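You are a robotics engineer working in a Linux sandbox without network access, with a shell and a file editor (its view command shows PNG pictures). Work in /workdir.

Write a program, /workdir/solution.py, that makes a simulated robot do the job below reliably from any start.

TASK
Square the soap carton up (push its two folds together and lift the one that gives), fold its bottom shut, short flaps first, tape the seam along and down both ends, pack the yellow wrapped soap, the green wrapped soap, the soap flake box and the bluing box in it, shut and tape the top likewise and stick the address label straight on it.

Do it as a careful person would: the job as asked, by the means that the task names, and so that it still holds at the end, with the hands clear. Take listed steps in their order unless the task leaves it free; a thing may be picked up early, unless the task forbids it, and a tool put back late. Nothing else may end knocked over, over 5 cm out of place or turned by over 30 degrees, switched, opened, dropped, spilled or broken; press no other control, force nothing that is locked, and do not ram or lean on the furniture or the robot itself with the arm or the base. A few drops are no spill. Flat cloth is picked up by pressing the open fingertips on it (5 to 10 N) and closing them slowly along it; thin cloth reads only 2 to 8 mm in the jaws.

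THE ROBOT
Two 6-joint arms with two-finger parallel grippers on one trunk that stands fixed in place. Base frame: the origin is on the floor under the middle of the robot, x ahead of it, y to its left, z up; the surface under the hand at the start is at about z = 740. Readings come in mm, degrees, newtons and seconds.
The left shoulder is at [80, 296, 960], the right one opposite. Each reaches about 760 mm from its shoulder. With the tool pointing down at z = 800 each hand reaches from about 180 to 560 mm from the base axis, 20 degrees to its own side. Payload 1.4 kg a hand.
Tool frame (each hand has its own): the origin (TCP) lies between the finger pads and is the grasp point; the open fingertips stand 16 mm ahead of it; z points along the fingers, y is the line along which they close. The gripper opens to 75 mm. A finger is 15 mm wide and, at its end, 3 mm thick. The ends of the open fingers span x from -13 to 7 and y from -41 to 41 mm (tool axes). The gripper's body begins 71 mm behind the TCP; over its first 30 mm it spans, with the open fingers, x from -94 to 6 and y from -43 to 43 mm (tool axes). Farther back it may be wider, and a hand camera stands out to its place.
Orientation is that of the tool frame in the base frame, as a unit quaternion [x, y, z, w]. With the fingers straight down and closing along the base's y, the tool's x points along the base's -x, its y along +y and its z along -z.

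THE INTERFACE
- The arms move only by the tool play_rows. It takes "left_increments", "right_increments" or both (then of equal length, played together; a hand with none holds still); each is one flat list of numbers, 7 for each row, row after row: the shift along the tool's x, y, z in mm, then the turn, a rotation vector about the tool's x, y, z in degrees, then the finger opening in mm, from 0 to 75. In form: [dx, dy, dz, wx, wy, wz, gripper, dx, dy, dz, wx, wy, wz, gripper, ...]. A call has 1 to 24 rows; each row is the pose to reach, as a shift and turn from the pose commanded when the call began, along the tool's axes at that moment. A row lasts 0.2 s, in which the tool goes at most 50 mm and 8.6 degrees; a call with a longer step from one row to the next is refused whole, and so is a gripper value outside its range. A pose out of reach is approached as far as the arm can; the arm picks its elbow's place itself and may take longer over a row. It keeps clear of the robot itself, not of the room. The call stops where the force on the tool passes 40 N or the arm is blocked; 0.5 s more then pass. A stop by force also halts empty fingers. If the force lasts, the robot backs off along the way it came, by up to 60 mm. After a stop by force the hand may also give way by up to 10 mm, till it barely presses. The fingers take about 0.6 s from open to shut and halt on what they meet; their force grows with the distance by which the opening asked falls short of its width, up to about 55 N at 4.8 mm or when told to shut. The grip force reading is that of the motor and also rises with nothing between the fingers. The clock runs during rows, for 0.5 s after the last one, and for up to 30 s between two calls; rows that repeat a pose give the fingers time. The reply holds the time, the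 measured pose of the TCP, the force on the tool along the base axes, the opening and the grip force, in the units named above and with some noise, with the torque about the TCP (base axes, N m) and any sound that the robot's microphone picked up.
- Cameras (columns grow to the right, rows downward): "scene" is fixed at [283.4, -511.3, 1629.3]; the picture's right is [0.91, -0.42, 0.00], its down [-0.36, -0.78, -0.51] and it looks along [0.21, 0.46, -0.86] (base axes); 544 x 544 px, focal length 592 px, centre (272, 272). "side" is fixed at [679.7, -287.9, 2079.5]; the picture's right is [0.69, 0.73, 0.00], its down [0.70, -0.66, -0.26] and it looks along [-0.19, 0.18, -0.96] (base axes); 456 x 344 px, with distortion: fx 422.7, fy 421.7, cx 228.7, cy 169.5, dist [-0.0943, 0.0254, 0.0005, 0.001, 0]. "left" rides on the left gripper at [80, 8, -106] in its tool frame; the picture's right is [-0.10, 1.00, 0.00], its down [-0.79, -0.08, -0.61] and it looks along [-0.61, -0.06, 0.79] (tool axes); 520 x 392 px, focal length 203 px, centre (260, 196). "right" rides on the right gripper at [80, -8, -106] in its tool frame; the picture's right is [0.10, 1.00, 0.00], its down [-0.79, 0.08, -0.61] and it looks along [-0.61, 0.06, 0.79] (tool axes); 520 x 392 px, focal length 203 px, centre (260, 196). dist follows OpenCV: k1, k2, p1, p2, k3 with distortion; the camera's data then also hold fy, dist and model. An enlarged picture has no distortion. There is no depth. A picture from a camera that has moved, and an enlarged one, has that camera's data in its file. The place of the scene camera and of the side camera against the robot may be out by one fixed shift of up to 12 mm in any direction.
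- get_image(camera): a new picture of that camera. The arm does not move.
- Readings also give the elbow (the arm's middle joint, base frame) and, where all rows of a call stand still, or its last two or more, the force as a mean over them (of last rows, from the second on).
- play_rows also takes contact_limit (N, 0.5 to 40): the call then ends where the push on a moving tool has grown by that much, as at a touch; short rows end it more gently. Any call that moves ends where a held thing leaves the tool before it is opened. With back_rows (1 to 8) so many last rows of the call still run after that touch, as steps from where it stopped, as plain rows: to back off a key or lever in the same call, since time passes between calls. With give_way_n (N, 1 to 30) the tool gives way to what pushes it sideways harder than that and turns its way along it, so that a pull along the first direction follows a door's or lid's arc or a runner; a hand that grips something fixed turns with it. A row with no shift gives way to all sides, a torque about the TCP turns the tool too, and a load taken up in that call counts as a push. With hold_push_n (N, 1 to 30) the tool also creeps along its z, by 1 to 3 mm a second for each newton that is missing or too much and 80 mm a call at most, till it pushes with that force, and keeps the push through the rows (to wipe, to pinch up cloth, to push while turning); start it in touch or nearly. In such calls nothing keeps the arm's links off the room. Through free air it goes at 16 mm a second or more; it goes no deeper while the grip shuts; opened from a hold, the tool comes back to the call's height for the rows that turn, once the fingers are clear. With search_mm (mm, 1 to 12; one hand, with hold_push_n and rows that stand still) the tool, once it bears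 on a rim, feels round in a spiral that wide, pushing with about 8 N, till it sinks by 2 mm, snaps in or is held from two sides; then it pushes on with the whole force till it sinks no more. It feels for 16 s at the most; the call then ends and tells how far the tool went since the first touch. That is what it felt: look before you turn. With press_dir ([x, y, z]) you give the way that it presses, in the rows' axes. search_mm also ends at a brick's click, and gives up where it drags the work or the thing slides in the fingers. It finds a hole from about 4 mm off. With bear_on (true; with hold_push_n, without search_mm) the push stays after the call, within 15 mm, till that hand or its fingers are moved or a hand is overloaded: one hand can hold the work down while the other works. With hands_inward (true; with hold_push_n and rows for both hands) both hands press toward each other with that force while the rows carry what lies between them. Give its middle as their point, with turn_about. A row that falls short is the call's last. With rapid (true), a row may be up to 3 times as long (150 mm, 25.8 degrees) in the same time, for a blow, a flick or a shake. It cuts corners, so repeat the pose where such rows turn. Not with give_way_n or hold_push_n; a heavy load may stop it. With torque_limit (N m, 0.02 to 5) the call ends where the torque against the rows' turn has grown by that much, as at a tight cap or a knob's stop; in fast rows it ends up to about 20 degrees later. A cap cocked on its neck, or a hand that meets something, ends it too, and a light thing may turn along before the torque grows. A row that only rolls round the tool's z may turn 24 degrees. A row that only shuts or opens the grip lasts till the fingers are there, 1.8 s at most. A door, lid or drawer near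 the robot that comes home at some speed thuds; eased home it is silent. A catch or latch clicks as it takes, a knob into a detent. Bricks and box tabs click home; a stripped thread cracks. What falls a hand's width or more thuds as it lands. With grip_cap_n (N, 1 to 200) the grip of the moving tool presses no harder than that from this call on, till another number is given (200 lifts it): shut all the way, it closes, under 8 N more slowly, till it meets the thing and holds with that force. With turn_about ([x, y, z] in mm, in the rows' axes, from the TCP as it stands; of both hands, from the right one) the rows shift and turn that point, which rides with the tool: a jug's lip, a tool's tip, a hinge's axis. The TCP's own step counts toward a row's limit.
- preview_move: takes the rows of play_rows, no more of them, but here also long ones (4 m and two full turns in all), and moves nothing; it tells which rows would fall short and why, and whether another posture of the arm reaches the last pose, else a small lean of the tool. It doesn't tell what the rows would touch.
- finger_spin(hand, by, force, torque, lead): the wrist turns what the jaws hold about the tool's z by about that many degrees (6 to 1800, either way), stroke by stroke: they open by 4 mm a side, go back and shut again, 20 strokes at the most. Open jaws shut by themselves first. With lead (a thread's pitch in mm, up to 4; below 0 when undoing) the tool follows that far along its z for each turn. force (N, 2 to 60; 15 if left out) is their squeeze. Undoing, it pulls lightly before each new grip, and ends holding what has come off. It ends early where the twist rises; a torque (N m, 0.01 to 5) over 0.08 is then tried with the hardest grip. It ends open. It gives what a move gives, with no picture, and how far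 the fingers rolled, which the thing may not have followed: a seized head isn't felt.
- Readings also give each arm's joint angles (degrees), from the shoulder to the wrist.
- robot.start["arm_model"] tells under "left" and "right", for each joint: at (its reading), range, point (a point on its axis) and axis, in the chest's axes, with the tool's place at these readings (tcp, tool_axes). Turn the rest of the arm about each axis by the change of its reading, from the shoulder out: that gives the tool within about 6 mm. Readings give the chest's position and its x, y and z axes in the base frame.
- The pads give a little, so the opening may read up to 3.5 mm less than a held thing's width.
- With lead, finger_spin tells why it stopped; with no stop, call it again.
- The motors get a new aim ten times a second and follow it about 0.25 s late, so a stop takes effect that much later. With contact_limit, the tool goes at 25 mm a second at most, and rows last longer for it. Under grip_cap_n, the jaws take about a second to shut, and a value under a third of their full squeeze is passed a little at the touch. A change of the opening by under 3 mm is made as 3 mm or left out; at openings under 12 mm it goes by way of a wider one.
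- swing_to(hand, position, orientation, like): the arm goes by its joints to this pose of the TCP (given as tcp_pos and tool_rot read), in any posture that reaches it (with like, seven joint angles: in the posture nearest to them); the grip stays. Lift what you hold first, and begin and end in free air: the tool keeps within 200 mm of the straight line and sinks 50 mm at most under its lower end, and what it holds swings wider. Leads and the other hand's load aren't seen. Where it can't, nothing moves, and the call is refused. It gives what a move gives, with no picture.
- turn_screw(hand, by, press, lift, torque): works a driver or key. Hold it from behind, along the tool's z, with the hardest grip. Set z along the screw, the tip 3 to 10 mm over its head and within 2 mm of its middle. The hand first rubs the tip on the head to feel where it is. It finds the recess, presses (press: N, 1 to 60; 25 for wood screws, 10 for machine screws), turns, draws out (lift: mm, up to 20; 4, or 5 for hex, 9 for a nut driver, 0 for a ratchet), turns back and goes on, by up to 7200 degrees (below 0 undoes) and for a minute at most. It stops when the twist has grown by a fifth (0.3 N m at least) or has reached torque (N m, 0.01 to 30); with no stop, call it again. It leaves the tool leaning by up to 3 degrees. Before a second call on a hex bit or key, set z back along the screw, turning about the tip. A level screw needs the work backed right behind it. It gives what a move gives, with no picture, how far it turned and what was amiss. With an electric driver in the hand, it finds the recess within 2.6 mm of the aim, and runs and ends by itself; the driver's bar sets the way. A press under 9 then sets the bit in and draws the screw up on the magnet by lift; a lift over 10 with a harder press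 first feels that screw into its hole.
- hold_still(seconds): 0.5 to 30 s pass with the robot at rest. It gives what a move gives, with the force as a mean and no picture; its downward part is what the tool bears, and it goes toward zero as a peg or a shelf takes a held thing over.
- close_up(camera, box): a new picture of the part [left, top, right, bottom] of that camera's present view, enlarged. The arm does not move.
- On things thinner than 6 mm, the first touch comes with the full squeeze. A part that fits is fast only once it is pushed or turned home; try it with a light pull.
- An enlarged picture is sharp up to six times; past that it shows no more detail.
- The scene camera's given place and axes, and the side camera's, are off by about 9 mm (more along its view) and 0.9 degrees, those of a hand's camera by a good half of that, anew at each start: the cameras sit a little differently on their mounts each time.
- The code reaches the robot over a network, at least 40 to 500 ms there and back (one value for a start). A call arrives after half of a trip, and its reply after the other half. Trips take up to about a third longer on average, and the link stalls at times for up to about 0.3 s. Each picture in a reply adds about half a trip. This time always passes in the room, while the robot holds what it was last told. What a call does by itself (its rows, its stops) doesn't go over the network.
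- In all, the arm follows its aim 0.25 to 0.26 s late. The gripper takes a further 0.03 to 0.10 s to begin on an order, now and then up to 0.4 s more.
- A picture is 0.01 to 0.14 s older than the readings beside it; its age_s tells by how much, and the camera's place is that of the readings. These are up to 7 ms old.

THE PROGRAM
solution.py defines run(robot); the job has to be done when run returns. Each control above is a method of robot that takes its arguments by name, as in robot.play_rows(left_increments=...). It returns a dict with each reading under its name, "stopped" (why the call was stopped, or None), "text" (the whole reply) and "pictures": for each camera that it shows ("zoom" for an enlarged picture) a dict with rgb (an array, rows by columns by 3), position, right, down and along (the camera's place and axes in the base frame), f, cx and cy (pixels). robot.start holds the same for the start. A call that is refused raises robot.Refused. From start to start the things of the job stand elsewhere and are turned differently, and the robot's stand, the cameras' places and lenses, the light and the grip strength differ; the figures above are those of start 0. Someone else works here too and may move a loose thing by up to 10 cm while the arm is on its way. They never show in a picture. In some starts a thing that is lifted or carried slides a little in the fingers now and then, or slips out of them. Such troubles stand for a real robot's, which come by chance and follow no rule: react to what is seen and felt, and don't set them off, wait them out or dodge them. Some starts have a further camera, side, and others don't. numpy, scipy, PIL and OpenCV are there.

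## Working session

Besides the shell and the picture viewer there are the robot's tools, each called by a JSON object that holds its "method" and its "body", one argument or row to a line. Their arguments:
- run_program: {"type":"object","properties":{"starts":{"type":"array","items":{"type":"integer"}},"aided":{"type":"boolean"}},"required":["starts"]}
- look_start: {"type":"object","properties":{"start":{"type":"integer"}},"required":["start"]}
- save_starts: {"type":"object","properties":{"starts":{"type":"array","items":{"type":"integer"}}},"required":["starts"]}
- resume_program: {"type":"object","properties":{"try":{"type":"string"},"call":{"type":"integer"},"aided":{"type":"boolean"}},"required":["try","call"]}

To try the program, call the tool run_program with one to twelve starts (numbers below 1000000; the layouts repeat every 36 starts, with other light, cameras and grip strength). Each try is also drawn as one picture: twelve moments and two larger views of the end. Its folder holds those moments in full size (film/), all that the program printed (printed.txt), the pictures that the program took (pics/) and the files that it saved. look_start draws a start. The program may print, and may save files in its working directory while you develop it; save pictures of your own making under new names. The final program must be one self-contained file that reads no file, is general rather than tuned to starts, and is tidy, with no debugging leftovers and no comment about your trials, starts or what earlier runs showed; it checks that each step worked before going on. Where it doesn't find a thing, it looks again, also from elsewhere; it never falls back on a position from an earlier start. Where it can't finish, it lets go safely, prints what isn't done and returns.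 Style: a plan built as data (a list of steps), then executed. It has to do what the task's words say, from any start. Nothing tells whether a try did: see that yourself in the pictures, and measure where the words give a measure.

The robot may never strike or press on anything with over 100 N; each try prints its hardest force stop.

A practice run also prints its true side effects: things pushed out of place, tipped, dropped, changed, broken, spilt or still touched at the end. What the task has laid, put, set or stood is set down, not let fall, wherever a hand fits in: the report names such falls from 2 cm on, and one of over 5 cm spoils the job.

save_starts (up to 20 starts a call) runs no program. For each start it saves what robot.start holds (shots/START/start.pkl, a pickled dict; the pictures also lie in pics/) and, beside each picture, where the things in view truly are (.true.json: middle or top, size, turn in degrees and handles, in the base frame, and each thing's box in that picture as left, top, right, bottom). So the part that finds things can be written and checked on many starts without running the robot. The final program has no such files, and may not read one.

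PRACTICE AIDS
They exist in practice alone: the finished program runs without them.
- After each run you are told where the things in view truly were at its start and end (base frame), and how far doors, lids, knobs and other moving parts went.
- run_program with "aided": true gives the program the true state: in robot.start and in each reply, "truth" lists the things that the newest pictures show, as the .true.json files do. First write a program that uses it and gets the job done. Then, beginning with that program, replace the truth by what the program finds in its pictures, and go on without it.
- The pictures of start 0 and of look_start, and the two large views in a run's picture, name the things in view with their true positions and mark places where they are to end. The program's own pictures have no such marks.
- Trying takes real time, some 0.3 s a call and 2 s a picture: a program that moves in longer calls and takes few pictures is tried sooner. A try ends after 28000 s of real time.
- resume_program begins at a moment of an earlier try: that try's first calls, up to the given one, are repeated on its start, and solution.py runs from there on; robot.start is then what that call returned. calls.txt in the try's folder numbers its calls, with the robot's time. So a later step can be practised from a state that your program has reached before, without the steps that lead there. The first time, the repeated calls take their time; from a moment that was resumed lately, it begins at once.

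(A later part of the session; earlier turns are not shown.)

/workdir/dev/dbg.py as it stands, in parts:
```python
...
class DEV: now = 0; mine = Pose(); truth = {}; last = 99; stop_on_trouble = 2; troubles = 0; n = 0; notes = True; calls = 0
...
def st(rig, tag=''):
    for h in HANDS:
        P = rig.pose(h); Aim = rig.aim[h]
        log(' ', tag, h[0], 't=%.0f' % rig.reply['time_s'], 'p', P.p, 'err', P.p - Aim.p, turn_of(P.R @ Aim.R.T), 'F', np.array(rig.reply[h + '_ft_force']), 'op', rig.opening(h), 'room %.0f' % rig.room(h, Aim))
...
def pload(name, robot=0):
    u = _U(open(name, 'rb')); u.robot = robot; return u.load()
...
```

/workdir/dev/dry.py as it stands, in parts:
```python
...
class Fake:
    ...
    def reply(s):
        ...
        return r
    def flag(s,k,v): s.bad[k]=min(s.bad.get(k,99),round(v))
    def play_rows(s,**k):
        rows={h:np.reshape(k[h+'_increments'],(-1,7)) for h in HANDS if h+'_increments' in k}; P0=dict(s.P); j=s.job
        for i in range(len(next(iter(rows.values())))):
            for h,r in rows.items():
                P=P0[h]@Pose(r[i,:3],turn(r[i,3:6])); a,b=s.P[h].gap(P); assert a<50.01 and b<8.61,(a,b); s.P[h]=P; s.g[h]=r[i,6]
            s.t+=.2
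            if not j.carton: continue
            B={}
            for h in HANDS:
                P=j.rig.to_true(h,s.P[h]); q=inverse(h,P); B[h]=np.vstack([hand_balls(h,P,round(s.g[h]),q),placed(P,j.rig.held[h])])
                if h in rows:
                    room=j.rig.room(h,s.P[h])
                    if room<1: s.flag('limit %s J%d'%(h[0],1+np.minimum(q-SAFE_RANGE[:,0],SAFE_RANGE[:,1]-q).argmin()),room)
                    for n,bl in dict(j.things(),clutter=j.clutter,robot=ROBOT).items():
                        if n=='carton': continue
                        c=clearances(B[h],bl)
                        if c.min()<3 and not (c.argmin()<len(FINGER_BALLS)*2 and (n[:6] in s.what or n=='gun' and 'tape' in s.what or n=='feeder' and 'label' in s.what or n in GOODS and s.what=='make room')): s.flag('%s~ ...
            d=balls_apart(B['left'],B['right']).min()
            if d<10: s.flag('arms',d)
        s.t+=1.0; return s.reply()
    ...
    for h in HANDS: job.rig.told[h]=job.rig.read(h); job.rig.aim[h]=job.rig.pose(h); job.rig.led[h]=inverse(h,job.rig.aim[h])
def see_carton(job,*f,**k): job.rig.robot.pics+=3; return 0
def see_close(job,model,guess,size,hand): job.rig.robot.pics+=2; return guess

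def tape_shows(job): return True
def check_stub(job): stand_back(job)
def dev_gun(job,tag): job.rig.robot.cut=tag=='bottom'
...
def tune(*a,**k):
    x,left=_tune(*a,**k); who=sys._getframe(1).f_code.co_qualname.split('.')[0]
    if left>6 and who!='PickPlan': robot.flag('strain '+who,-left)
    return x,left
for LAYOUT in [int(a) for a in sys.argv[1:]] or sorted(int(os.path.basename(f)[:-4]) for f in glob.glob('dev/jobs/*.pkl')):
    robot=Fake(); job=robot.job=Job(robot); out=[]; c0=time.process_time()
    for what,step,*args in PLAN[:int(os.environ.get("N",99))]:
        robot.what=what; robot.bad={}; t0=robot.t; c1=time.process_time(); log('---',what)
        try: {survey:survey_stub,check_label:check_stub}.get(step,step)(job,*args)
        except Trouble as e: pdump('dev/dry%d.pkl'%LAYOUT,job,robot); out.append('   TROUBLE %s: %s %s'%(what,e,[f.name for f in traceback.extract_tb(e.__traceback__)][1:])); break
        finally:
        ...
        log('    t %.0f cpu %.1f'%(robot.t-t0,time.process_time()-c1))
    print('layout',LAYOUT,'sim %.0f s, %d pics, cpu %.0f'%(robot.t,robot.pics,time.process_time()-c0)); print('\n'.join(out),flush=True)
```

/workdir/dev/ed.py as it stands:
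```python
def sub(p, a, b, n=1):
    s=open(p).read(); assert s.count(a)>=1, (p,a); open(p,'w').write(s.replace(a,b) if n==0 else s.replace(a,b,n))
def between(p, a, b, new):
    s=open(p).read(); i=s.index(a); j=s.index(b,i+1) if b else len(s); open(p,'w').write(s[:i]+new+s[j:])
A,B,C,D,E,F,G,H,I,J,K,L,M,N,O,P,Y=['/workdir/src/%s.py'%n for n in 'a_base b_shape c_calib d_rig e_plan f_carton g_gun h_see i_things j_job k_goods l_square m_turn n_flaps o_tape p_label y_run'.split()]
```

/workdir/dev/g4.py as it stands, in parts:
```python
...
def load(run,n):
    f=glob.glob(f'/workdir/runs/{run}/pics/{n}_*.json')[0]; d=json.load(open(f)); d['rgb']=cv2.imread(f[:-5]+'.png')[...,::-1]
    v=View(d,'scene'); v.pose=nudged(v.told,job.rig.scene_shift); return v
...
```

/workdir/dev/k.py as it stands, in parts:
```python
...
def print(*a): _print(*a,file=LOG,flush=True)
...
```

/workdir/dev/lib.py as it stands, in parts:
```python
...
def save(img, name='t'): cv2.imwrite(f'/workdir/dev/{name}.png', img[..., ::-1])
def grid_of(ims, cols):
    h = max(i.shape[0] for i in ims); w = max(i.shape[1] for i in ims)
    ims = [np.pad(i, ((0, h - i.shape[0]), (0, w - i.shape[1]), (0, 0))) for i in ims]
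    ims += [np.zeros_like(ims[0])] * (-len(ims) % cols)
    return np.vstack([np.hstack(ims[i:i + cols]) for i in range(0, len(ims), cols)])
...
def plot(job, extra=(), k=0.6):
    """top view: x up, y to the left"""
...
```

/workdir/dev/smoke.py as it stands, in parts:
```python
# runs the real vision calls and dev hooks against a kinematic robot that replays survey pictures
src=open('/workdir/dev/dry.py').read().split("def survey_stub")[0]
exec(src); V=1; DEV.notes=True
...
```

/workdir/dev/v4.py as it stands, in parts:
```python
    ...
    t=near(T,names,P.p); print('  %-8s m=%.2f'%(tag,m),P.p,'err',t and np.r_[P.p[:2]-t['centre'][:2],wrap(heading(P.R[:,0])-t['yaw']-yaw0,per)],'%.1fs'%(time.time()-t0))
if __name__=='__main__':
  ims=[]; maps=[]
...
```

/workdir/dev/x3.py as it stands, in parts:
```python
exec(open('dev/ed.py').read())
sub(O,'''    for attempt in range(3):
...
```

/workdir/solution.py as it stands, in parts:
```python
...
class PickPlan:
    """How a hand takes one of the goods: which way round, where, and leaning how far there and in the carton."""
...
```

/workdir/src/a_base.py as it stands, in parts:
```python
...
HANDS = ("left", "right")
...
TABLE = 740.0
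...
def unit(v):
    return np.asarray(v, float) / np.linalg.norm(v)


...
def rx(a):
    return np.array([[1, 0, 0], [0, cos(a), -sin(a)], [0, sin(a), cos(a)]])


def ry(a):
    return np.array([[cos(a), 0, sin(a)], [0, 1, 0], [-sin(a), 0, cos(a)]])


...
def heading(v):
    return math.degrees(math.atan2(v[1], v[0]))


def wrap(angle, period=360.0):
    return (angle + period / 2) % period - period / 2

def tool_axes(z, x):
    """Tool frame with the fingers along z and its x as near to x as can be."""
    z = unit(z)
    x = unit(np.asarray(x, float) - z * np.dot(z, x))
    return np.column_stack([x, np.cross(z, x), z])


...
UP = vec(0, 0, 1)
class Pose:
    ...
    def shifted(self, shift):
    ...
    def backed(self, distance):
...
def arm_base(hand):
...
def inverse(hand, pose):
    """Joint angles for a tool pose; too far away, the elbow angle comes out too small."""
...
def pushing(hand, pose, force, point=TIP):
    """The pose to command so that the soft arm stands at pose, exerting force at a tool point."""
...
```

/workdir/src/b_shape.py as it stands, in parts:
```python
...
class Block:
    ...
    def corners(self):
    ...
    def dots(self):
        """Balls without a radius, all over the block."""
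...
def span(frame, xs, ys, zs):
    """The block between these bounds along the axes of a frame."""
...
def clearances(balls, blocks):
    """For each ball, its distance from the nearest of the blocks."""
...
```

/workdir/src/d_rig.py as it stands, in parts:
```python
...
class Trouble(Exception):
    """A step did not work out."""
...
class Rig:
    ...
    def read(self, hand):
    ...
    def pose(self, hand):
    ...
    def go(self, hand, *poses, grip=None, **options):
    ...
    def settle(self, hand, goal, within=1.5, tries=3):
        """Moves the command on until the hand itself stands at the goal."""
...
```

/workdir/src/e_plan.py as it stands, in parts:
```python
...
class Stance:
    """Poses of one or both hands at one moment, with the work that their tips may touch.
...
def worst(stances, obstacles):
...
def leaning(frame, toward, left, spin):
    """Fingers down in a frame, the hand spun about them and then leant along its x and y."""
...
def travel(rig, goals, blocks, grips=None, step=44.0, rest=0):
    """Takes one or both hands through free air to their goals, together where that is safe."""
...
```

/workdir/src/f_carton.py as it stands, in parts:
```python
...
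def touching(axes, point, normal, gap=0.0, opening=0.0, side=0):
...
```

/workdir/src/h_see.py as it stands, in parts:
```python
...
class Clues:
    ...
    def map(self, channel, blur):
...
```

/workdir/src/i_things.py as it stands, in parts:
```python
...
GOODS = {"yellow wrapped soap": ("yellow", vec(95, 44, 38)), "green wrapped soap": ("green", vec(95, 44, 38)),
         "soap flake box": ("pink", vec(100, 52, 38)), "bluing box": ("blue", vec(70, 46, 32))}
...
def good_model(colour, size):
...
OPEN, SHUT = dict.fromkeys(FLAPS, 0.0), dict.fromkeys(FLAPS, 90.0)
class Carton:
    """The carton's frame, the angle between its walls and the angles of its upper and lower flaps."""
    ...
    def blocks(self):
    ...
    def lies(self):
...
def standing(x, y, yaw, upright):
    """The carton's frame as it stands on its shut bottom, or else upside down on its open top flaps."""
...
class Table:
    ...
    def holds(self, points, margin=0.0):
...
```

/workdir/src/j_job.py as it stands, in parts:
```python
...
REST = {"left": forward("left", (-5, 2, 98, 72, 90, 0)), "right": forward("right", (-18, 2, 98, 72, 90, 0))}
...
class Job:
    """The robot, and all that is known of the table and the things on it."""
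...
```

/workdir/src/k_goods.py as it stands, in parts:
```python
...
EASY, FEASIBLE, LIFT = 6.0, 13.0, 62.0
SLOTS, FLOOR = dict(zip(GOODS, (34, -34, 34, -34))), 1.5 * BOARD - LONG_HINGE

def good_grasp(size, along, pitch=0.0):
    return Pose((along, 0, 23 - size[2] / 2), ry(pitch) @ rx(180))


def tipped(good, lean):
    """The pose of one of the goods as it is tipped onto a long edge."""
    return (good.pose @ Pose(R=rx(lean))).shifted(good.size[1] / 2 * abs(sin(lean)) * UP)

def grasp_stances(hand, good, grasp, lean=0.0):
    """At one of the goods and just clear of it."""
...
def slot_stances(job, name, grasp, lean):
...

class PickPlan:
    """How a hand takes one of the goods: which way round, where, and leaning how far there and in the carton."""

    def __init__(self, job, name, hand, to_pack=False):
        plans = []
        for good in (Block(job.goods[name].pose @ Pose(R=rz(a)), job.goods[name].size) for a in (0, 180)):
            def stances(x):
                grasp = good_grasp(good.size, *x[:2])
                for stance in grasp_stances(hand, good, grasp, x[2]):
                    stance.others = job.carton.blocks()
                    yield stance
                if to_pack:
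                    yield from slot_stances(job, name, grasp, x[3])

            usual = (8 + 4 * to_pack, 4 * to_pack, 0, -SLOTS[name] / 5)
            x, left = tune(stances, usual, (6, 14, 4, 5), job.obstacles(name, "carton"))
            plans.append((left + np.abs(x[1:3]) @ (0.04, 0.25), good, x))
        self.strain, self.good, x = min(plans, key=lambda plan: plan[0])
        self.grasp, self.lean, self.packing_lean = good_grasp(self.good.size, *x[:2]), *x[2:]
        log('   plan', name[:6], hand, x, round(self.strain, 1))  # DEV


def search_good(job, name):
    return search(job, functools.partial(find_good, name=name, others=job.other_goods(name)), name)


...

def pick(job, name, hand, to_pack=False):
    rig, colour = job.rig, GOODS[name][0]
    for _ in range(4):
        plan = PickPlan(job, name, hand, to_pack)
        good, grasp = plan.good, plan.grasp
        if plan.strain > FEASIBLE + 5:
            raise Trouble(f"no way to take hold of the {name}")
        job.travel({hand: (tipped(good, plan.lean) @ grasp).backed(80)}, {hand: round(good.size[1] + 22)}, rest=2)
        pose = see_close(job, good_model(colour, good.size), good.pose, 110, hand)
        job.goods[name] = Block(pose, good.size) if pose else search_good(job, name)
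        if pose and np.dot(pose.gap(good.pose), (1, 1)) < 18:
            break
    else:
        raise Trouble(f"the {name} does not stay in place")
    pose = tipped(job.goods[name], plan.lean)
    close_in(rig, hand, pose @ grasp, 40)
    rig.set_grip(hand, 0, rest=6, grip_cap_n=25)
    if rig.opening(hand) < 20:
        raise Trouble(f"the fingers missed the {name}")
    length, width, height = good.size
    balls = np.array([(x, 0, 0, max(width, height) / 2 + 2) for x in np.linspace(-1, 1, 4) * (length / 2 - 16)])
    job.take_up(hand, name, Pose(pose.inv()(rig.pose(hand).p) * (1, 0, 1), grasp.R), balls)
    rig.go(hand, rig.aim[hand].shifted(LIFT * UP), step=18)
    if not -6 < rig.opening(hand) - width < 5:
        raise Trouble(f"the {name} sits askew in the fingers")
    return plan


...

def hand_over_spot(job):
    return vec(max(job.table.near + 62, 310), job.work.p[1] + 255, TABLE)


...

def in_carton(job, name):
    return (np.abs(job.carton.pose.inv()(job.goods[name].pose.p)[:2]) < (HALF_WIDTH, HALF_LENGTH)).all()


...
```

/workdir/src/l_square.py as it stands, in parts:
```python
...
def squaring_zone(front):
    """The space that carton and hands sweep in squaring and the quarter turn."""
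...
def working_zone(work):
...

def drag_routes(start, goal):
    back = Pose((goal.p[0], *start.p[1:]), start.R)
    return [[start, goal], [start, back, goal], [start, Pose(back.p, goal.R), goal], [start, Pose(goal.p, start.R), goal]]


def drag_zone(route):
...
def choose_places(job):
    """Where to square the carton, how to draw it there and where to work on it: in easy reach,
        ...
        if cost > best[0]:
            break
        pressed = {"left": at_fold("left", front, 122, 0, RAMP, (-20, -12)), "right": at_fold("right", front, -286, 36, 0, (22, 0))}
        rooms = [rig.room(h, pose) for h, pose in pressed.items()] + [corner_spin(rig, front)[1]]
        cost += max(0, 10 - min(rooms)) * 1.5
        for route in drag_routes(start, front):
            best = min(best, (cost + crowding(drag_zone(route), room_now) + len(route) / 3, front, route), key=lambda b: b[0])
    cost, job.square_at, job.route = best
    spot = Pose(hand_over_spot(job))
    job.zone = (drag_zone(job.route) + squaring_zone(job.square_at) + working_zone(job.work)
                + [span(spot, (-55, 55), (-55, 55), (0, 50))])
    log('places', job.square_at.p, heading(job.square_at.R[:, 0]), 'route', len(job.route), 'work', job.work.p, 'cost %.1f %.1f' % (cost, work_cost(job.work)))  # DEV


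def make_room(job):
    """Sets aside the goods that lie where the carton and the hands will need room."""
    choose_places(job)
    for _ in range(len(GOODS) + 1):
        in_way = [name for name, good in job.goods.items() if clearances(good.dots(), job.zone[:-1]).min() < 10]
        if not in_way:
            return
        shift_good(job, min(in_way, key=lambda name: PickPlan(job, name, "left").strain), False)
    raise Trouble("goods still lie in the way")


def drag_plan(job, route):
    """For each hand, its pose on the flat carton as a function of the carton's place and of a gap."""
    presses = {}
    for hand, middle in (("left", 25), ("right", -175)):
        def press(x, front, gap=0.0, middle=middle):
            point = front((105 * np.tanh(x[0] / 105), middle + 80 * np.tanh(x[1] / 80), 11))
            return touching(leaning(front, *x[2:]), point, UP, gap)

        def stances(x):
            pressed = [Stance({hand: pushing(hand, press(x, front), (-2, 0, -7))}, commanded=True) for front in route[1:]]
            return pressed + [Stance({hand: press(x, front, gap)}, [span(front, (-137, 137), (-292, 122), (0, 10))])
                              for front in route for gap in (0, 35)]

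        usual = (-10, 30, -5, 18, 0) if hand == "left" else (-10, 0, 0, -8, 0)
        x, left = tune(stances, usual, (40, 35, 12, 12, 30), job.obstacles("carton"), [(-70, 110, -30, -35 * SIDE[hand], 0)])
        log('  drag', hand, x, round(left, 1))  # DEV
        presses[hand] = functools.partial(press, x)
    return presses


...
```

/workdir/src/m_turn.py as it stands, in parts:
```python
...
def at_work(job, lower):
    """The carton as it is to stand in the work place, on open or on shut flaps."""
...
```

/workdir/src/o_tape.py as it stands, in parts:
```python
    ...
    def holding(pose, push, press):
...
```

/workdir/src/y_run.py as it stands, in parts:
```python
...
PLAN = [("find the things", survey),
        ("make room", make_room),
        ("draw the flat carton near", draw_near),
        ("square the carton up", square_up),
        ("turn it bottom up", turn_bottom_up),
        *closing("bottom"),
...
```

```bash
cd /workdir; export OMP_NUM_THREADS=1 OPENBLAS_NUM_THREADS=1; cat > dev/g7.py <<'E'
exec(open('/workdir/dev/lib.py').read())
rows=[]
for L in range(36):
    if not os.path.exists('dev/jobs/%d.pkl'%L): print('missing',L); continue
    d=pload('dev/jobs/%d.pkl'%L)
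    for n,g in d['goods'].items():
        p=g.pose.p; dl,dr=[math.dist(p[:2],arm_base(h)[:2]) for h in HANDS]
        h='left' if dl<dr else 'right'
        rel=wrap(heading(g.pose.R[:,0])-heading(p-arm_base(h)),180)
        rows.append((min(dl,dr),L,n[:6],p[:2].round(),round(dl),round(dr),round(rel),d['feeder'].p[:2].round()))
rows.sort(key=lambda r:-r[0])
for r in rows[:22]: print(*r[1:])
print(np.histogram([r[0] for r in rows],bins=range(100,800,50))[0])
print('y range',min(r[3][1] for r in rows),max(r[3][1] for r in rows),'x',min(r[3][0] for r in rows))
E
python3 dev/g7.py; cat dev/lib.py | head -60
```

```text
14 soap f [724. -50.] 751 709 78 [683.  80.]
35 bluing [689. -68.] 729 670 -47 [663. 134.]
23 bluing [620.  98.] 595 687 56 [652. -27.]
14 green  [631. 197.] 580 757 32 [683.  80.]
4 soap f [597. -80.] 658 580 51 [549. 109.]
14 bluing [604. 104.] 578 678 -80 [683.  80.]
19 green  [596.  88.] 576 662 52 [680. -45.]
24 bluing [631. 233.] 575 781 84 [665.  62.]
35 yellow [551.  39.] 556 597 72 [663. 134.]
22 soap f [572. 104.] 548 652 -59 [664. 160.]
1 green  [595. 199.] 544 731 -18 [623.  64.]
11 bluing [548.  60.] 544 606 -70 [660. -14.]
25 soap f [550.  68.] 542 613 26 [693. 120.]
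20 soap f [521.  36.] 531 570 29 [643.  89.]
6 bluing [512.  20.] 531 554 -50 [600.  -0.]
32 soap f [509.  20.] 529 552 47 [634.  29.]
1 bluing [524.  46.] 528 579 -36 [623.  64.]
5 soap f [554. 120.] 526 649 -84 [651. 235.]
13 soap f [568. 172.] 524 693 13 [705.  77.]
23 soap f [510. -43.] 566 519 57 [652. -27.]
34 soap f [546. 122.] 518 644 -86 [652.  68.]
25 bluing [570. 245.] 513 746 -63 [693. 120.]
[ 0  0  2  6 20 32 29 28 18  7  0  1  1]
y range -118.0 320.0 x 259.0
import glob, os
os.chdir('/workdir/dev')
for f in sorted(glob.glob('/workdir/src/[a-y]_*.py')) + ['/workdir/dev/dbg.py']:
    exec(compile(open(f).read(), f, 'exec'))
os.chdir('/workdir')
def log(*a): print(*a, flush=True)
def save(img, name='t'): cv2.imwrite(f'/workdir/dev/{name}.png', img[..., ::-1])
def grid_of(ims, cols):
    h = max(i.shape[0] for i in ims); w = max(i.shape[1] for i in ims)
    ims = [np.pad(i, ((0, h - i.shape[0]), (0, w - i.shape[1]), (0, 0))) for i in ims]
    ims += [np.zeros_like(ims[0])] * (-len(ims) % cols)
    return np.vstack([np.hstack(ims[i:i + cols]) for i in range(0, len(ims), cols)])
def why(stances,obstacles=[]):
    for i,s in enumerate(stances):
        for h,p in s.poses.items():
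            q=inverse(h,p); B=hand_balls(h,p,s.openings.get(h,0),q)
            c=clearances(B,s.work+[TABLE_TOP]); d=clearances(B,list(obstacles)+s.others+ROBOT); n=len(FINGER_BALLS)*2
            print('   ',i,h[0],np.round(q).astype(int),'finger %.0f body %.0f(%d) obst %.0f(%d)'%(c[20:n].min(),c[n:].min(),c[n:].argmin(),d.min(),d.argmin()-n),'strain %.1f'%strain(s,list(obstacles)).max())
def ck(run, what):
    """the job as it was after a step of a run"""
    for l in open('/workdir/runs/%s/log.txt' % run):
        if l.startswith('DONE') and what in l:
            t = float(l.split(' t=')[1].split()[0]); m = os.path.getmtime('/workdir/runs/%s/log.txt' % run)
            c = [f for f in glob.glob('/workdir/dev/ck/*.pkl') if abs(float(os.path.basename(f).split('_')[0]) - t) < 0.06 and os.path.getmtime(f) < m + 1]
            return pload(max(c, key=os.path.getmtime))[1]
def pics_of(run):
    import json
    for f in sorted(glob.glob('/workdir/runs/%s/pics/*.png' % run)):
        d = json.load(open(f[:-4] + '.json')); d['rgb'] = cv2.imread(f)[..., ::-1].copy(); yield os.path.basename(f)[:-4], d
def survey_views(run, count=13):
    """calibrated views of a run's survey, from its pictures alone"""
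    R = type('R', (), {})(); R.start = pickle.load(open('/workdir/shots/0/start.pkl', 'rb')); rig = Rig(R); V = []; last = {}
    for name, d in list(pics_of(run)):
        cam = name.split('_')[1]
        if name.startswith('000') or len(V) >= count: continue
        v = View(d, cam)
        if cam in HANDS: v.joints = inverse(cam, v.told @ rig.nominal_mounts[cam].inv())
        V.append(v)
    k = -1
    for v in V:
        if v.camera == 'left': k += 1
        kk = k + 1 if v.camera == 'scene' else k
        v.mask_out(np.vstack([np.vstack([hand_balls(h, forward(h, SURVEY[h][kk]), 75, vec(*SURVEY[h][kk])), placed(arm_frames(h, vec(*SURVEY[h][kk]))[0], UPPER_BALLS)]) for h in HANDS]))
    c = calibrate(V, rig.nominal_mounts); W = level_grid(np.arange(330, 640, 10.), np.arange(-450, 250, 10.), TABLE)
    for cam in CAMERAS:
        cast = np.median(np.vstack([chroma(v.sample(v.rgb, W))[v.sees(W)] for v in V if v.camera == cam]), 0) - WOOD
        for v in V:
            if v.camera == cam: v.cast = cast
    return V, c
def plot(job, extra=(), k=0.6):
    """top view: x up, y to the left"""
    im = np.full((int(800 * k), int(1300 * k), 3), 255, np.uint8)
    px = lambda P: np.round(np.c_[(500 - P[:, 1]) * k, (900 - P[:, 0]) * k]).astype(np.int32)
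    def blk(b, c, t=1): cv2.polylines(im, [cv2.convexHull(px(b.corners()))], True, c, t)
    T = job.table; cv2.polylines(im, [px(np.array([(T.near, -800), (T.near, T.left), (900, T.left)]))], False, (120, 80, 0), 2)
    for b in (job.zone or []): blk(b, (170, 220, 170))
    for b in job.clutter + ROBOT: blk(b, (150, 150, 150))
    for n, bs in job.things().items():
        for b in bs: blk(b, {'y': (200, 200, 0), 'g': (0, 150, 0), 's': (255, 100, 200), 'b': (0, 0, 255), 'c': (150, 90, 30), 'f': (0, 0, 0)}[n[0]] if n != 'gun' else (255, 0, 0), 2 if n != 'carton' else 1)
    for b in extra: blk(b, (0, 200, 200))
```

```bash
cd /workdir; export OMP_NUM_THREADS=1 OPENBLAS_NUM_THREADS=1; cat > dev/g8.py <<'E'
import sys
exec(open('/workdir/dev/lib.py').read())
def fresh_job(L):
    R = type('R', (), {})(); R.start = pickle.load(open('/workdir/shots/0/start.pkl', 'rb')); R.Refused=Exception
    job=Job(R); job.__dict__.update(pload('dev/jobs/%d.pkl'%L)); return job
if __name__=='__main__':
    ims=[]
    for L in map(int,sys.argv[1:]):
        job=fresh_job(L); choose_places(job)
        im=plot(job,Carton(standing(*job.work.p[:2],35,True),lower=SHUT).blocks(),k=0.55)[40:420,10:520].copy(); cv2.putText(im,str(L),(5,20),0,.7,(0,0,0),2); ims.append(im)
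    save(grid_of(ims,3))
E
python3 dev/g8.py 4 19 5 14 35 23
```

```text
places [ 384. -230.  740.] 4.0 route 2 work [ 418. -175.  740.] cost 5.2 3.2
places [ 426. -214.  740.] 0.0 route 2 work [ 429. -175.  740.] cost 7.9 4.1
places [ 384. -118.  740.] 0.0 route 2 work [ 429. -175.  740.] cost 3.5 1.1
places [ 426. -166.  740.] 0.0 route 2 work [ 440. -175.  740.] cost 1.3 10.0
places [ 384. -182.  740.] 8.0 route 2 work [ 418. -175.  740.] cost 2.7 0.2
places [ 398. -230.  740.] 0.0 route 2 work [ 418. -175.  740.] cost 5.2 3.2
```

View /workdir/dev/t.png

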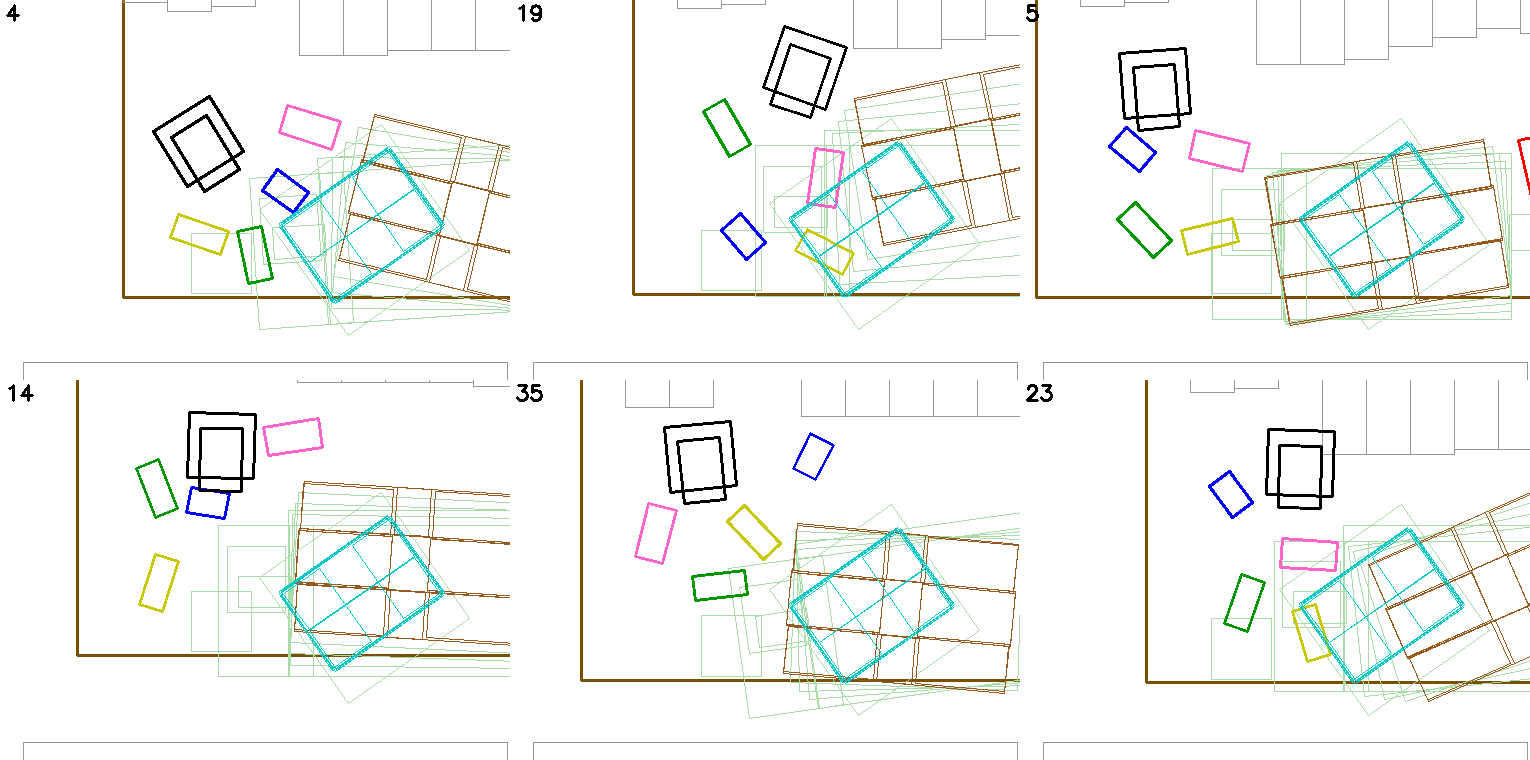

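```bash
cd /workdir; export OMP_NUM_THREADS=1 OPENBLAS_NUM_THREADS=1; cat > dev/g9.py <<'E'
__name__='x'
exec(open('/workdir/dev/g8.py').read())
_l=log
def log(*a): pass
rows=[]
for L in range(36):
    job=fresh_job(L); choose_places(job); flat=job.carton
    for n,g in job.goods.items():
        way=clearances(g.dots(), job.zone[:-1]).min()<10
        job.carton=flat if way else at_work(job,SHUT)
        p=PickPlan(job,n,'left'); 
        if p.strain>3:
            r=PickPlan(job,n,'right',not way)
            rows.append((round(p.strain,1),L,n[:6],'way' if way else '',g.pose.p[:2].round(),'along %.0f pitch %.0f lean %.0f'%(p.grasp.p[0],math.degrees(math.asin(-p.grasp.R[2,0])),p.lean),'right %.0f'%r.strain))
for r in sorted(rows,key=lambda r:-r[0]): print(*r)
E
python3 dev/g9.py; grep -h "^   plan" runs/06[2-6]*/log.txt runs/071*/log.txt | awk '{print $NF}' | sort -n | uniq -c | awk '$2>3' | wc -l;  W=160 dev/lg 071 78 "13 pack" | grep -v "^ [a-z]* [lr] t=" | head -8; grep "plan bluing" runs/071_start78/log.txt | tail -5
```

```text
183.7 14 soap f  [724. -50.] along 8 pitch 2 lean 32 right 31
85.2 35 bluing  [689. -68.] along -11 pitch -48 lean -37 right 17
16.6 14 bluing  [604. 104.] along -45 pitch -9 lean -32 right 31
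15.5 4 soap f  [597. -80.] along 3 pitch -19 lean 32 right 28
13.6 1 bluing  [524.  46.] along 10 pitch 27 lean -17 right 14
12.5 10 soap f  [386.  72.] along 24 pitch 22 lean 21 right 11
9.8 19 soap f way [505. -90.] along 74 pitch 17 lean -0 right 0
8.2 10 yellow  [341.   2.] along 47 pitch 6 lean 6 right 17
7.0 22 soap f  [572. 104.] along -13 pitch 9 lean -15 right 12
7.0 23 bluing  [620.  98.] along 32 pitch 28 lean 13 right 27
6.4 5 bluing  [556. 278.] along 14 pitch 52 lean 8 right 100
6.4 12 bluing  [482. 100.] along 11 pitch 10 lean 18 right 11
6.1 27 bluing  [472. 116.] along -16 pitch 23 lean -5 right 8
5.9 28 yellow way [435.  76.] along 11 pitch 14 lean 7 right 4
5.4 6 bluing  [512.  20.] along 36 pitch 52 lean -5 right 22
4.7 24 bluing  [631. 233.] along 8 pitch -3 lean -15 right 239
4.4 35 yellow  [551.  39.] along 7 pitch -4 lean -9 right 16
4.0 33 bluing way [393.  94.] along 11 pitch 28 lean -8 right 4
4.0 34 soap f  [546. 122.] along 8 pitch 12 lean -10 right 29
3.3 14 green   [631. 197.] along 11 pitch 25 lean 6 right 118
65
--- 13 pack the bluing box
 v0704_thing m=0.71 sl [507.5 14.8 756 ] moved 8 5.9 bluing box err [-4.1 -6 0 ] -5.4 tilt 0
 v0729_carton m=0.31 slr [416.5 -177.8 792.2] 35.6 moved 2 0.9 err [0.5 -1.2 0.2] 0.3 TRUE [416 -176.6 792 ] yaw 35.3 top [0 0 100] walls 89.3 {'fb': 90, 'ft': 
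 v0739_thing m=0.79 sr [317.5 84 756 ] moved 8 2.9 bluing box err [-0.6 3.9 0 ] 1.5 tilt 0
TROUBLE pack the bluing box the fingers missed the bluing box [('pack', 1670), ('pick', 1568)]
 l t=753 p [329.6 322.1 996.5] err [-0.2 -1.5 0.2] [-0.1 0.1 -0.1] F [0 -0.2 -0.9] op 67.8 room 14
 r t=753 p [320.6 100.7 764.1] err [0.4 2 2.6] [0.3 -0.3 -0.3] F [-0.2 -0.4 1.2] op 0.0 room 55
 v0764_carton m=0.33 slr [416.5 -177.8 792.2] 35.6 moved 0 0.0 err [0.5 -1.2 0.2] 0.3 TRUE [416 -176.6 792 ] yaw 35.3 top [0 0 100] walls 89.3 {'bb': 90, 'ft': 
   plan bluing left [34.8 51.8 -4.7  6.8] 5.8
   plan bluing right [-13.9  22.4   0.    9.2] 7.6
   plan bluing right [-13.9  22.4   0.    9.2] 7.6
   plan bluing right [-13.9  22.4   0.    9.2] 7.6
   plan bluing right [-14.5  22.7  -0.    9.2] 7.4
```

```bash
cd /workdir; export OMP_NUM_THREADS=1 OPENBLAS_NUM_THREADS=1; cp -r src /tmp/src_2300; cat > /tmp/e.py <<'E'
exec(open('dev/ed.py').read())
K='src/k_goods.py'; L='src/l_square.py'; Y='src/y_run.py'
sub(K,'''def good_grasp(size, along, pitch=0.0):
    return Pose((along, 0, 23 - size[2] / 2), ry(pitch) @ rx(180))
''','''def good_grasp(size, along, pitch=0.0):
    return Pose((limited(along, size[0] / 2 - 12), 0, 23 - size[2] / 2), ry(pitch) @ rx(180))


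def both_ways(good):
    return [Block(good.pose @ Pose(R=rz(a)), good.size) for a in (0, 180)]
''')
sub('src/a_base.py','''def tool_axes(z, x):''','''def limited(value, bound):
    """The value, eased so that it stays within the bound either way."""
    return bound * np.tanh(value / bound)


def tool_axes(z, x):''')
between(K,'class PickPlan:','def search_good','''def awkwardness(hand, good, obstacles):
    """The strain of taking it in one of the plainest ways."""
    return min(worst(grasp_stances(hand, way, good_grasp(good.size, 12, pitch)), obstacles)
               for way in both_ways(good) for pitch in (6, 22))


class PickPlan:
    """How a hand takes one of the goods: which way round, where, and leaning how far there and in the carton."""

    def __init__(self, job, name, hand, to_pack=False, carton=None):
        plans = []
        for good in both_ways(job.goods[name]):
            def stances(x):
                grasp = good_grasp(good.size, *x[:2])
                for stance in grasp_stances(hand, good, grasp, limited(x[2], 22)):
                    stance.others = (carton or job.carton).blocks()
                    yield stance
                if to_pack:
                    yield from slot_stances(job, name, grasp, x[3])

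            usual = (8 + 4 * to_pack, 4 * to_pack, 0, -SLOTS[name] / 5)
            x, left = tune(stances, usual, (6, 14, 4, 5), job.obstacles(name, "carton"))
            plans.append((left + np.abs(x[1:3]) @ (0.06, 0.25), good, x))
        self.strain, self.good, x = min(plans, key=lambda plan: plan[0])
        self.grasp, self.lean, self.packing_lean = good_grasp(self.good.size, *x[:2]), limited(x[2], 22), x[3]
        log('   plan', name[:6], hand, x, round(self.strain, 1))  # DEV


''')
between(K,'def pick(job','    pose = tipped(job.goods[name], plan.lean)','''def still_there(job, name, hand):
    """Measures anew where one of the goods lies, and tells whether that is about where it was thought to."""
    good = job.goods[name]
    pose = see_close(job, good_model(GOODS[name][0], good.size), good.pose, 110, hand)
    job.goods[name] = Block(pose, good.size) if pose else search_good(job, name)
    return pose and sum(pose.gap(good.pose)) < 18


def pick(job, name, hand, to_pack=False):
    rig = job.rig
    for _ in range(4):
        plan = PickPlan(job, name, hand, to_pack)
        good = job.goods[name] = plan.good
        grasp = plan.grasp
        if plan.strain > FEASIBLE + 5:
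            raise Trouble(f"no way to take hold of the {name}")
        job.travel({hand: (tipped(good, plan.lean) @ grasp).backed(80)}, {hand: round(good.size[1] + 22)}, rest=2)
        if still_there(job, name, hand):
            break
    else:
        raise Trouble(f"the {name} does not stay in place")
''')
between(K,'def hand_over_spot','def in_carton','''def slide_plan(job, name):
    """A hand, its pose on top of one of the goods and a free, straight shift after which the left hand
    can take that more easily; None if there is no such shift."""
    good, obstacles = job.goods[name], job.obstacles(name)
    later, room = obstacles + at_work(job, SHUT).blocks(), min(clearances(good.dots(), obstacles).min() - 1, 9)
    options, best = [], (awkwardness("left", good, later) - 1.5, None)
    for way in (vec(cos(a), sin(a), 0) for a in range(0, 360, 15)):
        ends = []
        for distance in range(15, 181, 15):
            moved = good.moved(Pose(distance * way))
            if clearances(moved.dots(), obstacles).min() < room or not job.table.holds(moved.corners(), 10).all():
                break
            ends.append((awkwardness("left", moved, later) + distance / 50, distance * way))
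        options += sorted(ends, key=lambda end: end[0])[:1]
    for (cost, shift), hand in itertools.product(sorted(options, key=lambda option: option[0])[:8], HANDS):
        outward, across = Pose(R=rz(heading(good.pose.p - arm_base(hand)))), good.pose.R[:, 1]
        spot = good.pose.p + good.size[2] / 2 * UP - 6 * (unit(shift) @ across) * across

        def stances(x):
            press = touching(leaning(outward, *x), spot, UP)
            return [Stance({hand: press.shifted(share * shift + gap * UP)}, [good.moved(Pose(share * shift))])
                    for share, gap in ((0, 0), (0, 35), (0.5, 0), (1, 0), (1, 35))]

        if cost < best[0]:
            x, left = tune(stances, (-20, 0, 0), (18, 12, 30), obstacles, [(-60, 0, 60), (-60, 0, -60)])
            if left < FEASIBLE and cost + left / 2 < best[0]:
                best = cost + left / 2, (hand, touching(leaning(outward, *x), spot, UP), shift)
                log('   slide', name[:6], hand, shift, x, round(cost, 1), round(left, 1))  # DEV
    return best[1]


def loosen(job, name):
    """Slides one of the goods under a fingertip until it is easy to take; gives the strain that is left."""
    rig = job.rig
    for attempt in range(6):
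        strained = PickPlan(job, name, "left").strain
        plan = strained > EASY and attempt < 5 and slide_plan(job, name)
        if not plan:
            return strained
        (hand, press, shift), before = plan, job.goods[name]
        job.travel({hand: press.shifted(35 * UP)}, {hand: 0}, rest=3)
        if still_there(job, name, hand):
            press = press.shifted(job.goods[name].pose.p - before.pose.p)
            rig.go(hand, press.shifted(14 * UP), step=15, rest=1)
            rig.settle(hand, press.shifted(14 * UP), within=3, tries=2)
            rig.go(hand, press, pushing(hand, press, -4 * UP), step=8, rest=1)
            st(rig, 'on top')  # DEV
            rig.go(hand, *[pushing(hand, press.shifted(share * shift), 2 * unit(shift) - 4 * UP) for share in (0, 0.5, 1)], step=10, rest=2)
            st(rig, 'slid')  # DEV
            rig.go(hand, press.shifted(shift), press.shifted(shift + 45 * UP), step=12, rest=2)
            job.goods[name] = job.goods[name].moved(Pose(shift))
            still_there(job, name, hand)


def hand_over_spot(job):
    return vec(max(job.table.near + 62, 310), job.work.p[1] + 255, TABLE)


def free_spot(job, name, grasp, for_right):
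    """The free place on the table nearest to the hand-over spot where the left hand can set the good down:
    one from which the right hand can pack it, or else one outside the working zone. None if there is none."""
    size, obstacles = job.goods[name].size, job.obstacles(name) + at_work(job, SHUT).blocks() * job.carton.lies()
    grid = job.table.grid(TABLE + size[2] / 2, 25, 15.0).reshape(-1, 3)
    grid = grid[np.argsort(np.linalg.norm(grid - hand_over_spot(job), axis=1))[:200 if for_right else 1500]]
    for margin, bearable in ((28, EASY), (16, EASY), (10, FEASIBLE)):
        zone = [] if for_right else job.zone if margin > 20 else job.zone[:-1]
        blocks, best = obstacles + [Block(b.pose, b.size + 24 - 2 * margin) for b in zone], (bearable, None)
        for place in grid[clearances(np.column_stack([grid, np.full(len(grid), size[1] / 2)]), blocks) > margin][:400]:
            for good in (Block(Pose(place, rz(yaw)), size) for yaw in range(0, 360, 20)):
                if job.rig.room("left", good.pose @ grasp) < 3:
                    continue
                if clearances(good.dots(), blocks).min() < margin or not job.table.holds(good.corners(), 8).all():
                    continue
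                strained = worst(grasp_stances("left", good, grasp), obstacles)
                if for_right and strained < best[0]:
                    strained = max(strained, awkwardness("right", good, obstacles))
                best = min(best, (strained, good), key=lambda option: option[0])
            if best[0] < 2:
                break
        if best[1]:
            return best[1]


def shift_good(job, name, for_right):
    loosen(job, name)
    if not free_spot(job, name, PickPlan(job, name, "left").grasp, for_right):
        raise Trouble(f"no free place for the {name}")
    pick(job, name, "left")
    put(job, "left", free_spot(job, name, job.holding["left"][1], for_right) or job.goods[name], LIFT, 22)


def hand_over(job, name):
    """The left hand brings it within the right hand's reach, and first clears a place for that if need be."""
    others = sorted(set(job.goods) - {name}, key=lambda other: -math.dist(job.goods[other].pose.p, hand_over_spot(job)))
    loosen(job, name)
    while others and not free_spot(job, name, PickPlan(job, name, "left").grasp, True):
        shift_good(job, others.pop(), False)
    shift_good(job, name, True)


''')
sub(L,'''def make_room(job):''','''def in_way(job, name):
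    return clearances(job.goods[name].dots(), job.zone[:-1]).min() < 8


def make_room(job):''')
between(L,'''    for _ in range(len(GOODS) + 1):''','def drag_plan','''    for _ in range(len(GOODS) + 2):
        names = [name for name in GOODS if in_way(job, name)]
        if not names:
            return
        shift_good(job, min(names, key=lambda name: PickPlan(job, name, "left").strain), False)
    raise Trouble("goods still lie in the way")


def gather_goods(job):
    """While the carton is still flat, fetches the goods that would be hard to reach beside the standing one."""
    job.zone, upright = job.zone[len(drag_zone(job.route)):], at_work(job, SHUT)
    for name in sorted(GOODS, key=lambda name: math.dist(job.goods[name].pose.p, arm_base("left"))):
        def hard():
            return in_way(job, name) or PickPlan(job, name, "left", carton=upright).strain > EASY

        if hard() and loosen(job, name) < FEASIBLE and hard() or in_way(job, name):
            shift_good(job, name, False)


''')
sub(L,'''    job.zone, upright = job.zone[len(drag_zone(job.route)):], at_work(job, SHUT)''','''    job.zone, upright = needed_room(job), at_work(job, SHUT)''')
sub(L,'''    spot = Pose(hand_over_spot(job))
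    job.zone = (drag_zone(job.route) + squaring_zone(job.square_at) + working_zone(job.work)
                + [span(spot, (-55, 55), (-55, 55), (0, 50))])
''','''    job.zone = drag_zone(job.route) + needed_room(job)
''')
sub(L,'''def drag_routes(''','''def needed_room(job):
    """The space to be kept free; its last block is for handing goods over."""
    return squaring_zone(job.square_at) + working_zone(job.work) + [span(Pose(hand_over_spot(job)), (-55, 55), (-55, 55), (0, 50))]


def drag_routes(''')
sub(L,'105 * np.tanh(x[0] / 105), middle + 80 * np.tanh(x[1] / 80)','limited(x[0], 105), middle + limited(x[1], 80)')
sub('src/o_tape.py','105 * np.tanh(x[0] / 105)','limited(x[0], 105)')
sub(Y,'''        ("square the carton up", square_up),''','''        ("bring the goods within reach", gather_goods),
        ("square the carton up", square_up),''')
D='dev/dry.py'
sub(D,"n in GOODS and s.what=='make room')","n in GOODS and (s.what in ('make room','bring the goods within reach') or s.what.startswith('pack')))")
sub(D,"""    def flag(s,k,v): s.bad[k]=min(s.bad.get(k,99),round(v))""","""    def flag(s,k,v):
        if k.startswith('limit') and v>-2 or k=='arms' and ('label' in s.what and v>-8 or v>4) or k=='l~robot' and v>-9 or k=='strain fold_long_flap' and v>-10.5: return
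        s.bad[k]=min(s.bad.get(k,99),round(v))""")
sub(D,"""def check_stub""","""_loosen=slide_plan
def slide_plan(job,name):
    p=_loosen(job,name); out.append('     slide %s %s %s'%(name[:5],job.goods[name].pose.p[:2].round(),p and (p[0],p[2][:2].round().tolist()))); return p
_put=put
def put(job,hand,place,*a):
    if hand=='left': MOVES.append(job.holding[hand][0][0]+('' if robot.what.startswith('pack') else '*'))
    _put(job,hand,place,*a)
def check_stub""")
sub(D,"out=[]; c0=","out=[]; MOVES=[]; c0=")
sub(D,"time.process_time()-c0)); print('\\n'.join(out),flush=True)","time.process_time()-c0),*MOVES,*['\\n'+o for o in out],flush=True)")
sub(D,"who!='PickPlan'","who not in ('PickPlan','slide_plan')")
sub(D,"for what,step,*args in PLAN[:int(os.environ.get(\"N\",99))]:","for what,step,*args in PLAN[:int(os.environ.get(\"N\",99))]:\n        if os.environ.get('Q') and step not in (survey,make_room,draw_near,gather_goods,pack):\n            if step==turn_upright: job.carton=at_work(job,SHUT); robot.what='x'; [setattr(robot,'job',None), None]; teleport(job); robot.job=job\n            continue")
sub(D,"def see_carton(","""def teleport(job):
    for h in HANDS: job.rig.robot.P[h]=REST[h]
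    job.rig.reply=job.rig.robot.reply()
    for h in HANDS: job.rig.told[h]=job.rig.read(h); job.rig.aim[h]=job.rig.pose(h); job.rig.led[h]=inverse(h,job.rig.aim[h])
def see_carton(""")
E
python3 /tmp/e.py; (Q=1 python3 dev/dry.py 14 4 19 10 1 > dev/dryA.out 2>&1 &  Q=1 python3 dev/dry.py 35 5 22 23 6 > dev/dryB.out 2>&1; wait); cat dev/dryA.out dev/dryB.out
```

```text
Traceback (most recent call last):
  File "/workdir/dev/dry.py", line 87, in <module>
    try: {survey:survey_stub,check_label:check_stub}.get(step,step)(job,*args)
         ~~~~~~~~~~~~~~~~~~~~~~~~~~~~~~~~~~~~~~~~~~~~~~~~~~~~~~~~~~^^^^^^^^^^^
  File "/workdir/src/l_square.py", line 117, in gather_goods
    shift_good(job, name, False)
    ~~~~~~~~~~^^^^^^^^^^^^^^^^^^
  File "/workdir/src/k_goods.py", line 238, in shift_good
    if not free_spot(job, name, PickPlan(job, name, "left").grasp, for_right):
           ~~~~~~~~~^^^^^^^^^^^^^^^^^^^^^^^^^^^^^^^^^^^^^^^^^^^^^^^^^^^^^^^^^
  File "/workdir/src/k_goods.py", line 214, in free_spot
    size, obstacles = job.goods[name].size, job.obstacles(name) + at_work(job, SHUT).blocks() * job.carton.lies()
                                                                  ~~~~~~~~~~~~~~~~~~~~~~~~~~~~^~~~~~~~~~~~~~~~~~~
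TypeError: can't multiply sequence by non-int of type 'numpy.bool'
Traceback (most recent call last):
  File "/workdir/dev/dry.py", line 87, in <module>
    try: {survey:survey_stub,check_label:check_stub}.get(step,step)(job,*args)
         ~~~~~~~~~~~~~~~~~~~~~~~~~~~~~~~~~~~~~~~~~~~~~~~~~~~~~~~~~~^^^^^^^^^^^
  File "/workdir/src/l_square.py", line 105, in make_room
    shift_good(job, min(names, key=lambda name: PickPlan(job, name, "left").strain), False)
    ~~~~~~~~~~^^^^^^^^^^^^^^^^^^^^^^^^^^^^^^^^^^^^^^^^^^^^^^^^^^^^^^^^^^^^^^^^^^^^^^^^^^^^^
  File "/workdir/src/k_goods.py", line 238, in shift_good
    if not free_spot(job, name, PickPlan(job, name, "left").grasp, for_right):
           ~~~~~~~~~^^^^^^^^^^^^^^^^^^^^^^^^^^^^^^^^^^^^^^^^^^^^^^^^^^^^^^^^^
  File "/workdir/src/k_goods.py", line 214, in free_spot
    size, obstacles = job.goods[name].size, job.obstacles(name) + at_work(job, SHUT).blocks() * job.carton.lies()
                                                                  ~~~~~~~~~~~~~~~~~~~~~~~~~~~~^~~~~~~~~~~~~~~~~~~
TypeError: can't multiply sequence by non-int of type 'numpy.bool'
```

```bash
cd /workdir; export OMP_NUM_THREADS=1 OPENBLAS_NUM_THREADS=1; cat > /tmp/e.py <<'E'
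exec(open('dev/ed.py').read())
K='src/k_goods.py'
sub(K,"job.obstacles(name) + at_work(job, SHUT).blocks() * job.carton.lies()","coming_obstacles(job, name)")
sub(K,"later, room = obstacles + at_work(job, SHUT).blocks(), min(","later, room = coming_obstacles(job, name), min(")
sub(K,"def slide_plan(",'''def coming_obstacles(job, name):
    """All that is in the way of one of the goods now, or will be once the carton stands."""
    return job.obstacles(name) + (at_work(job, SHUT).blocks() if job.carton.lies() else [])


def slide_plan(''')
E
python3 /tmp/e.py; (Q=1 python3 dev/dry.py 14 4 19 10 1 > dev/dryA.out 2>&1 &  Q=1 python3 dev/dry.py 35 5 22 23 6 > dev/dryB.out 2>&1; wait); cat dev/dryA.out dev/dryB.out
```

```text
layout 14 sim 470 s, 62 pics, cpu 67 b* s* y g s b 
     slide bluin [604. 104.] ('right', [-75.0, 0.0]) 
     slide soap  [724. -50.] ('right', [-120.0, 0.0]) 
     slide soap  [604. -50.] ('right', [0.0, 150.0]) 
     slide soap  [604. 100.] ('right', [-58.0, -16.0])
layout 4 sim 394 s, 50 pics, cpu 58 g* b* s* g s b 
   make room: {'l~yellow ': -2} 
     slide soap  [597. -80.] ('right', [-74.0, 74.0]) 
   bring the goods within reach: {'l~feeder': -4, 'l~green w': 3}
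layout 19 sim 358 s, 44 pics, cpu 43 y* s* g s b
layout 10 sim 284 s, 44 pics, cpu 31 y* g b 
     slide soap  [386.  72.] ('left', [4.0, 14.0])
layout 1 sim 394 s, 50 pics, cpu 36 s* b* y g s b 
     slide bluin [524.  46.] ('right', [-43.0, -12.0])
layout 35 sim 428 s, 54 pics, cpu 57 g* b* y g s b 
     slide bluin [689. -68.] ('right', [-91.0, 52.0]) 
     slide bluin [598. -16.] ('right', [-42.0, -42.0])
layout 5 sim 373 s, 48 pics, cpu 41 y* y g s b 
     slide bluin [556. 278.] ('left', [-43.0, 12.0])
layout 22 sim 365 s, 48 pics, cpu 33 y* y g s b 
     slide soap  [572. 104.] ('left', [-43.0, 159.0])
layout 23 sim 364 s, 48 pics, cpu 42 y* s* g s b 
     slide bluin [620.  98.] ('left', [-27.0, 101.0])
layout 6 sim 407 s, 50 pics, cpu 40 y* s* b* g s b 
     slide bluin [512.  20.] ('left', [-87.0, 23.0])
```

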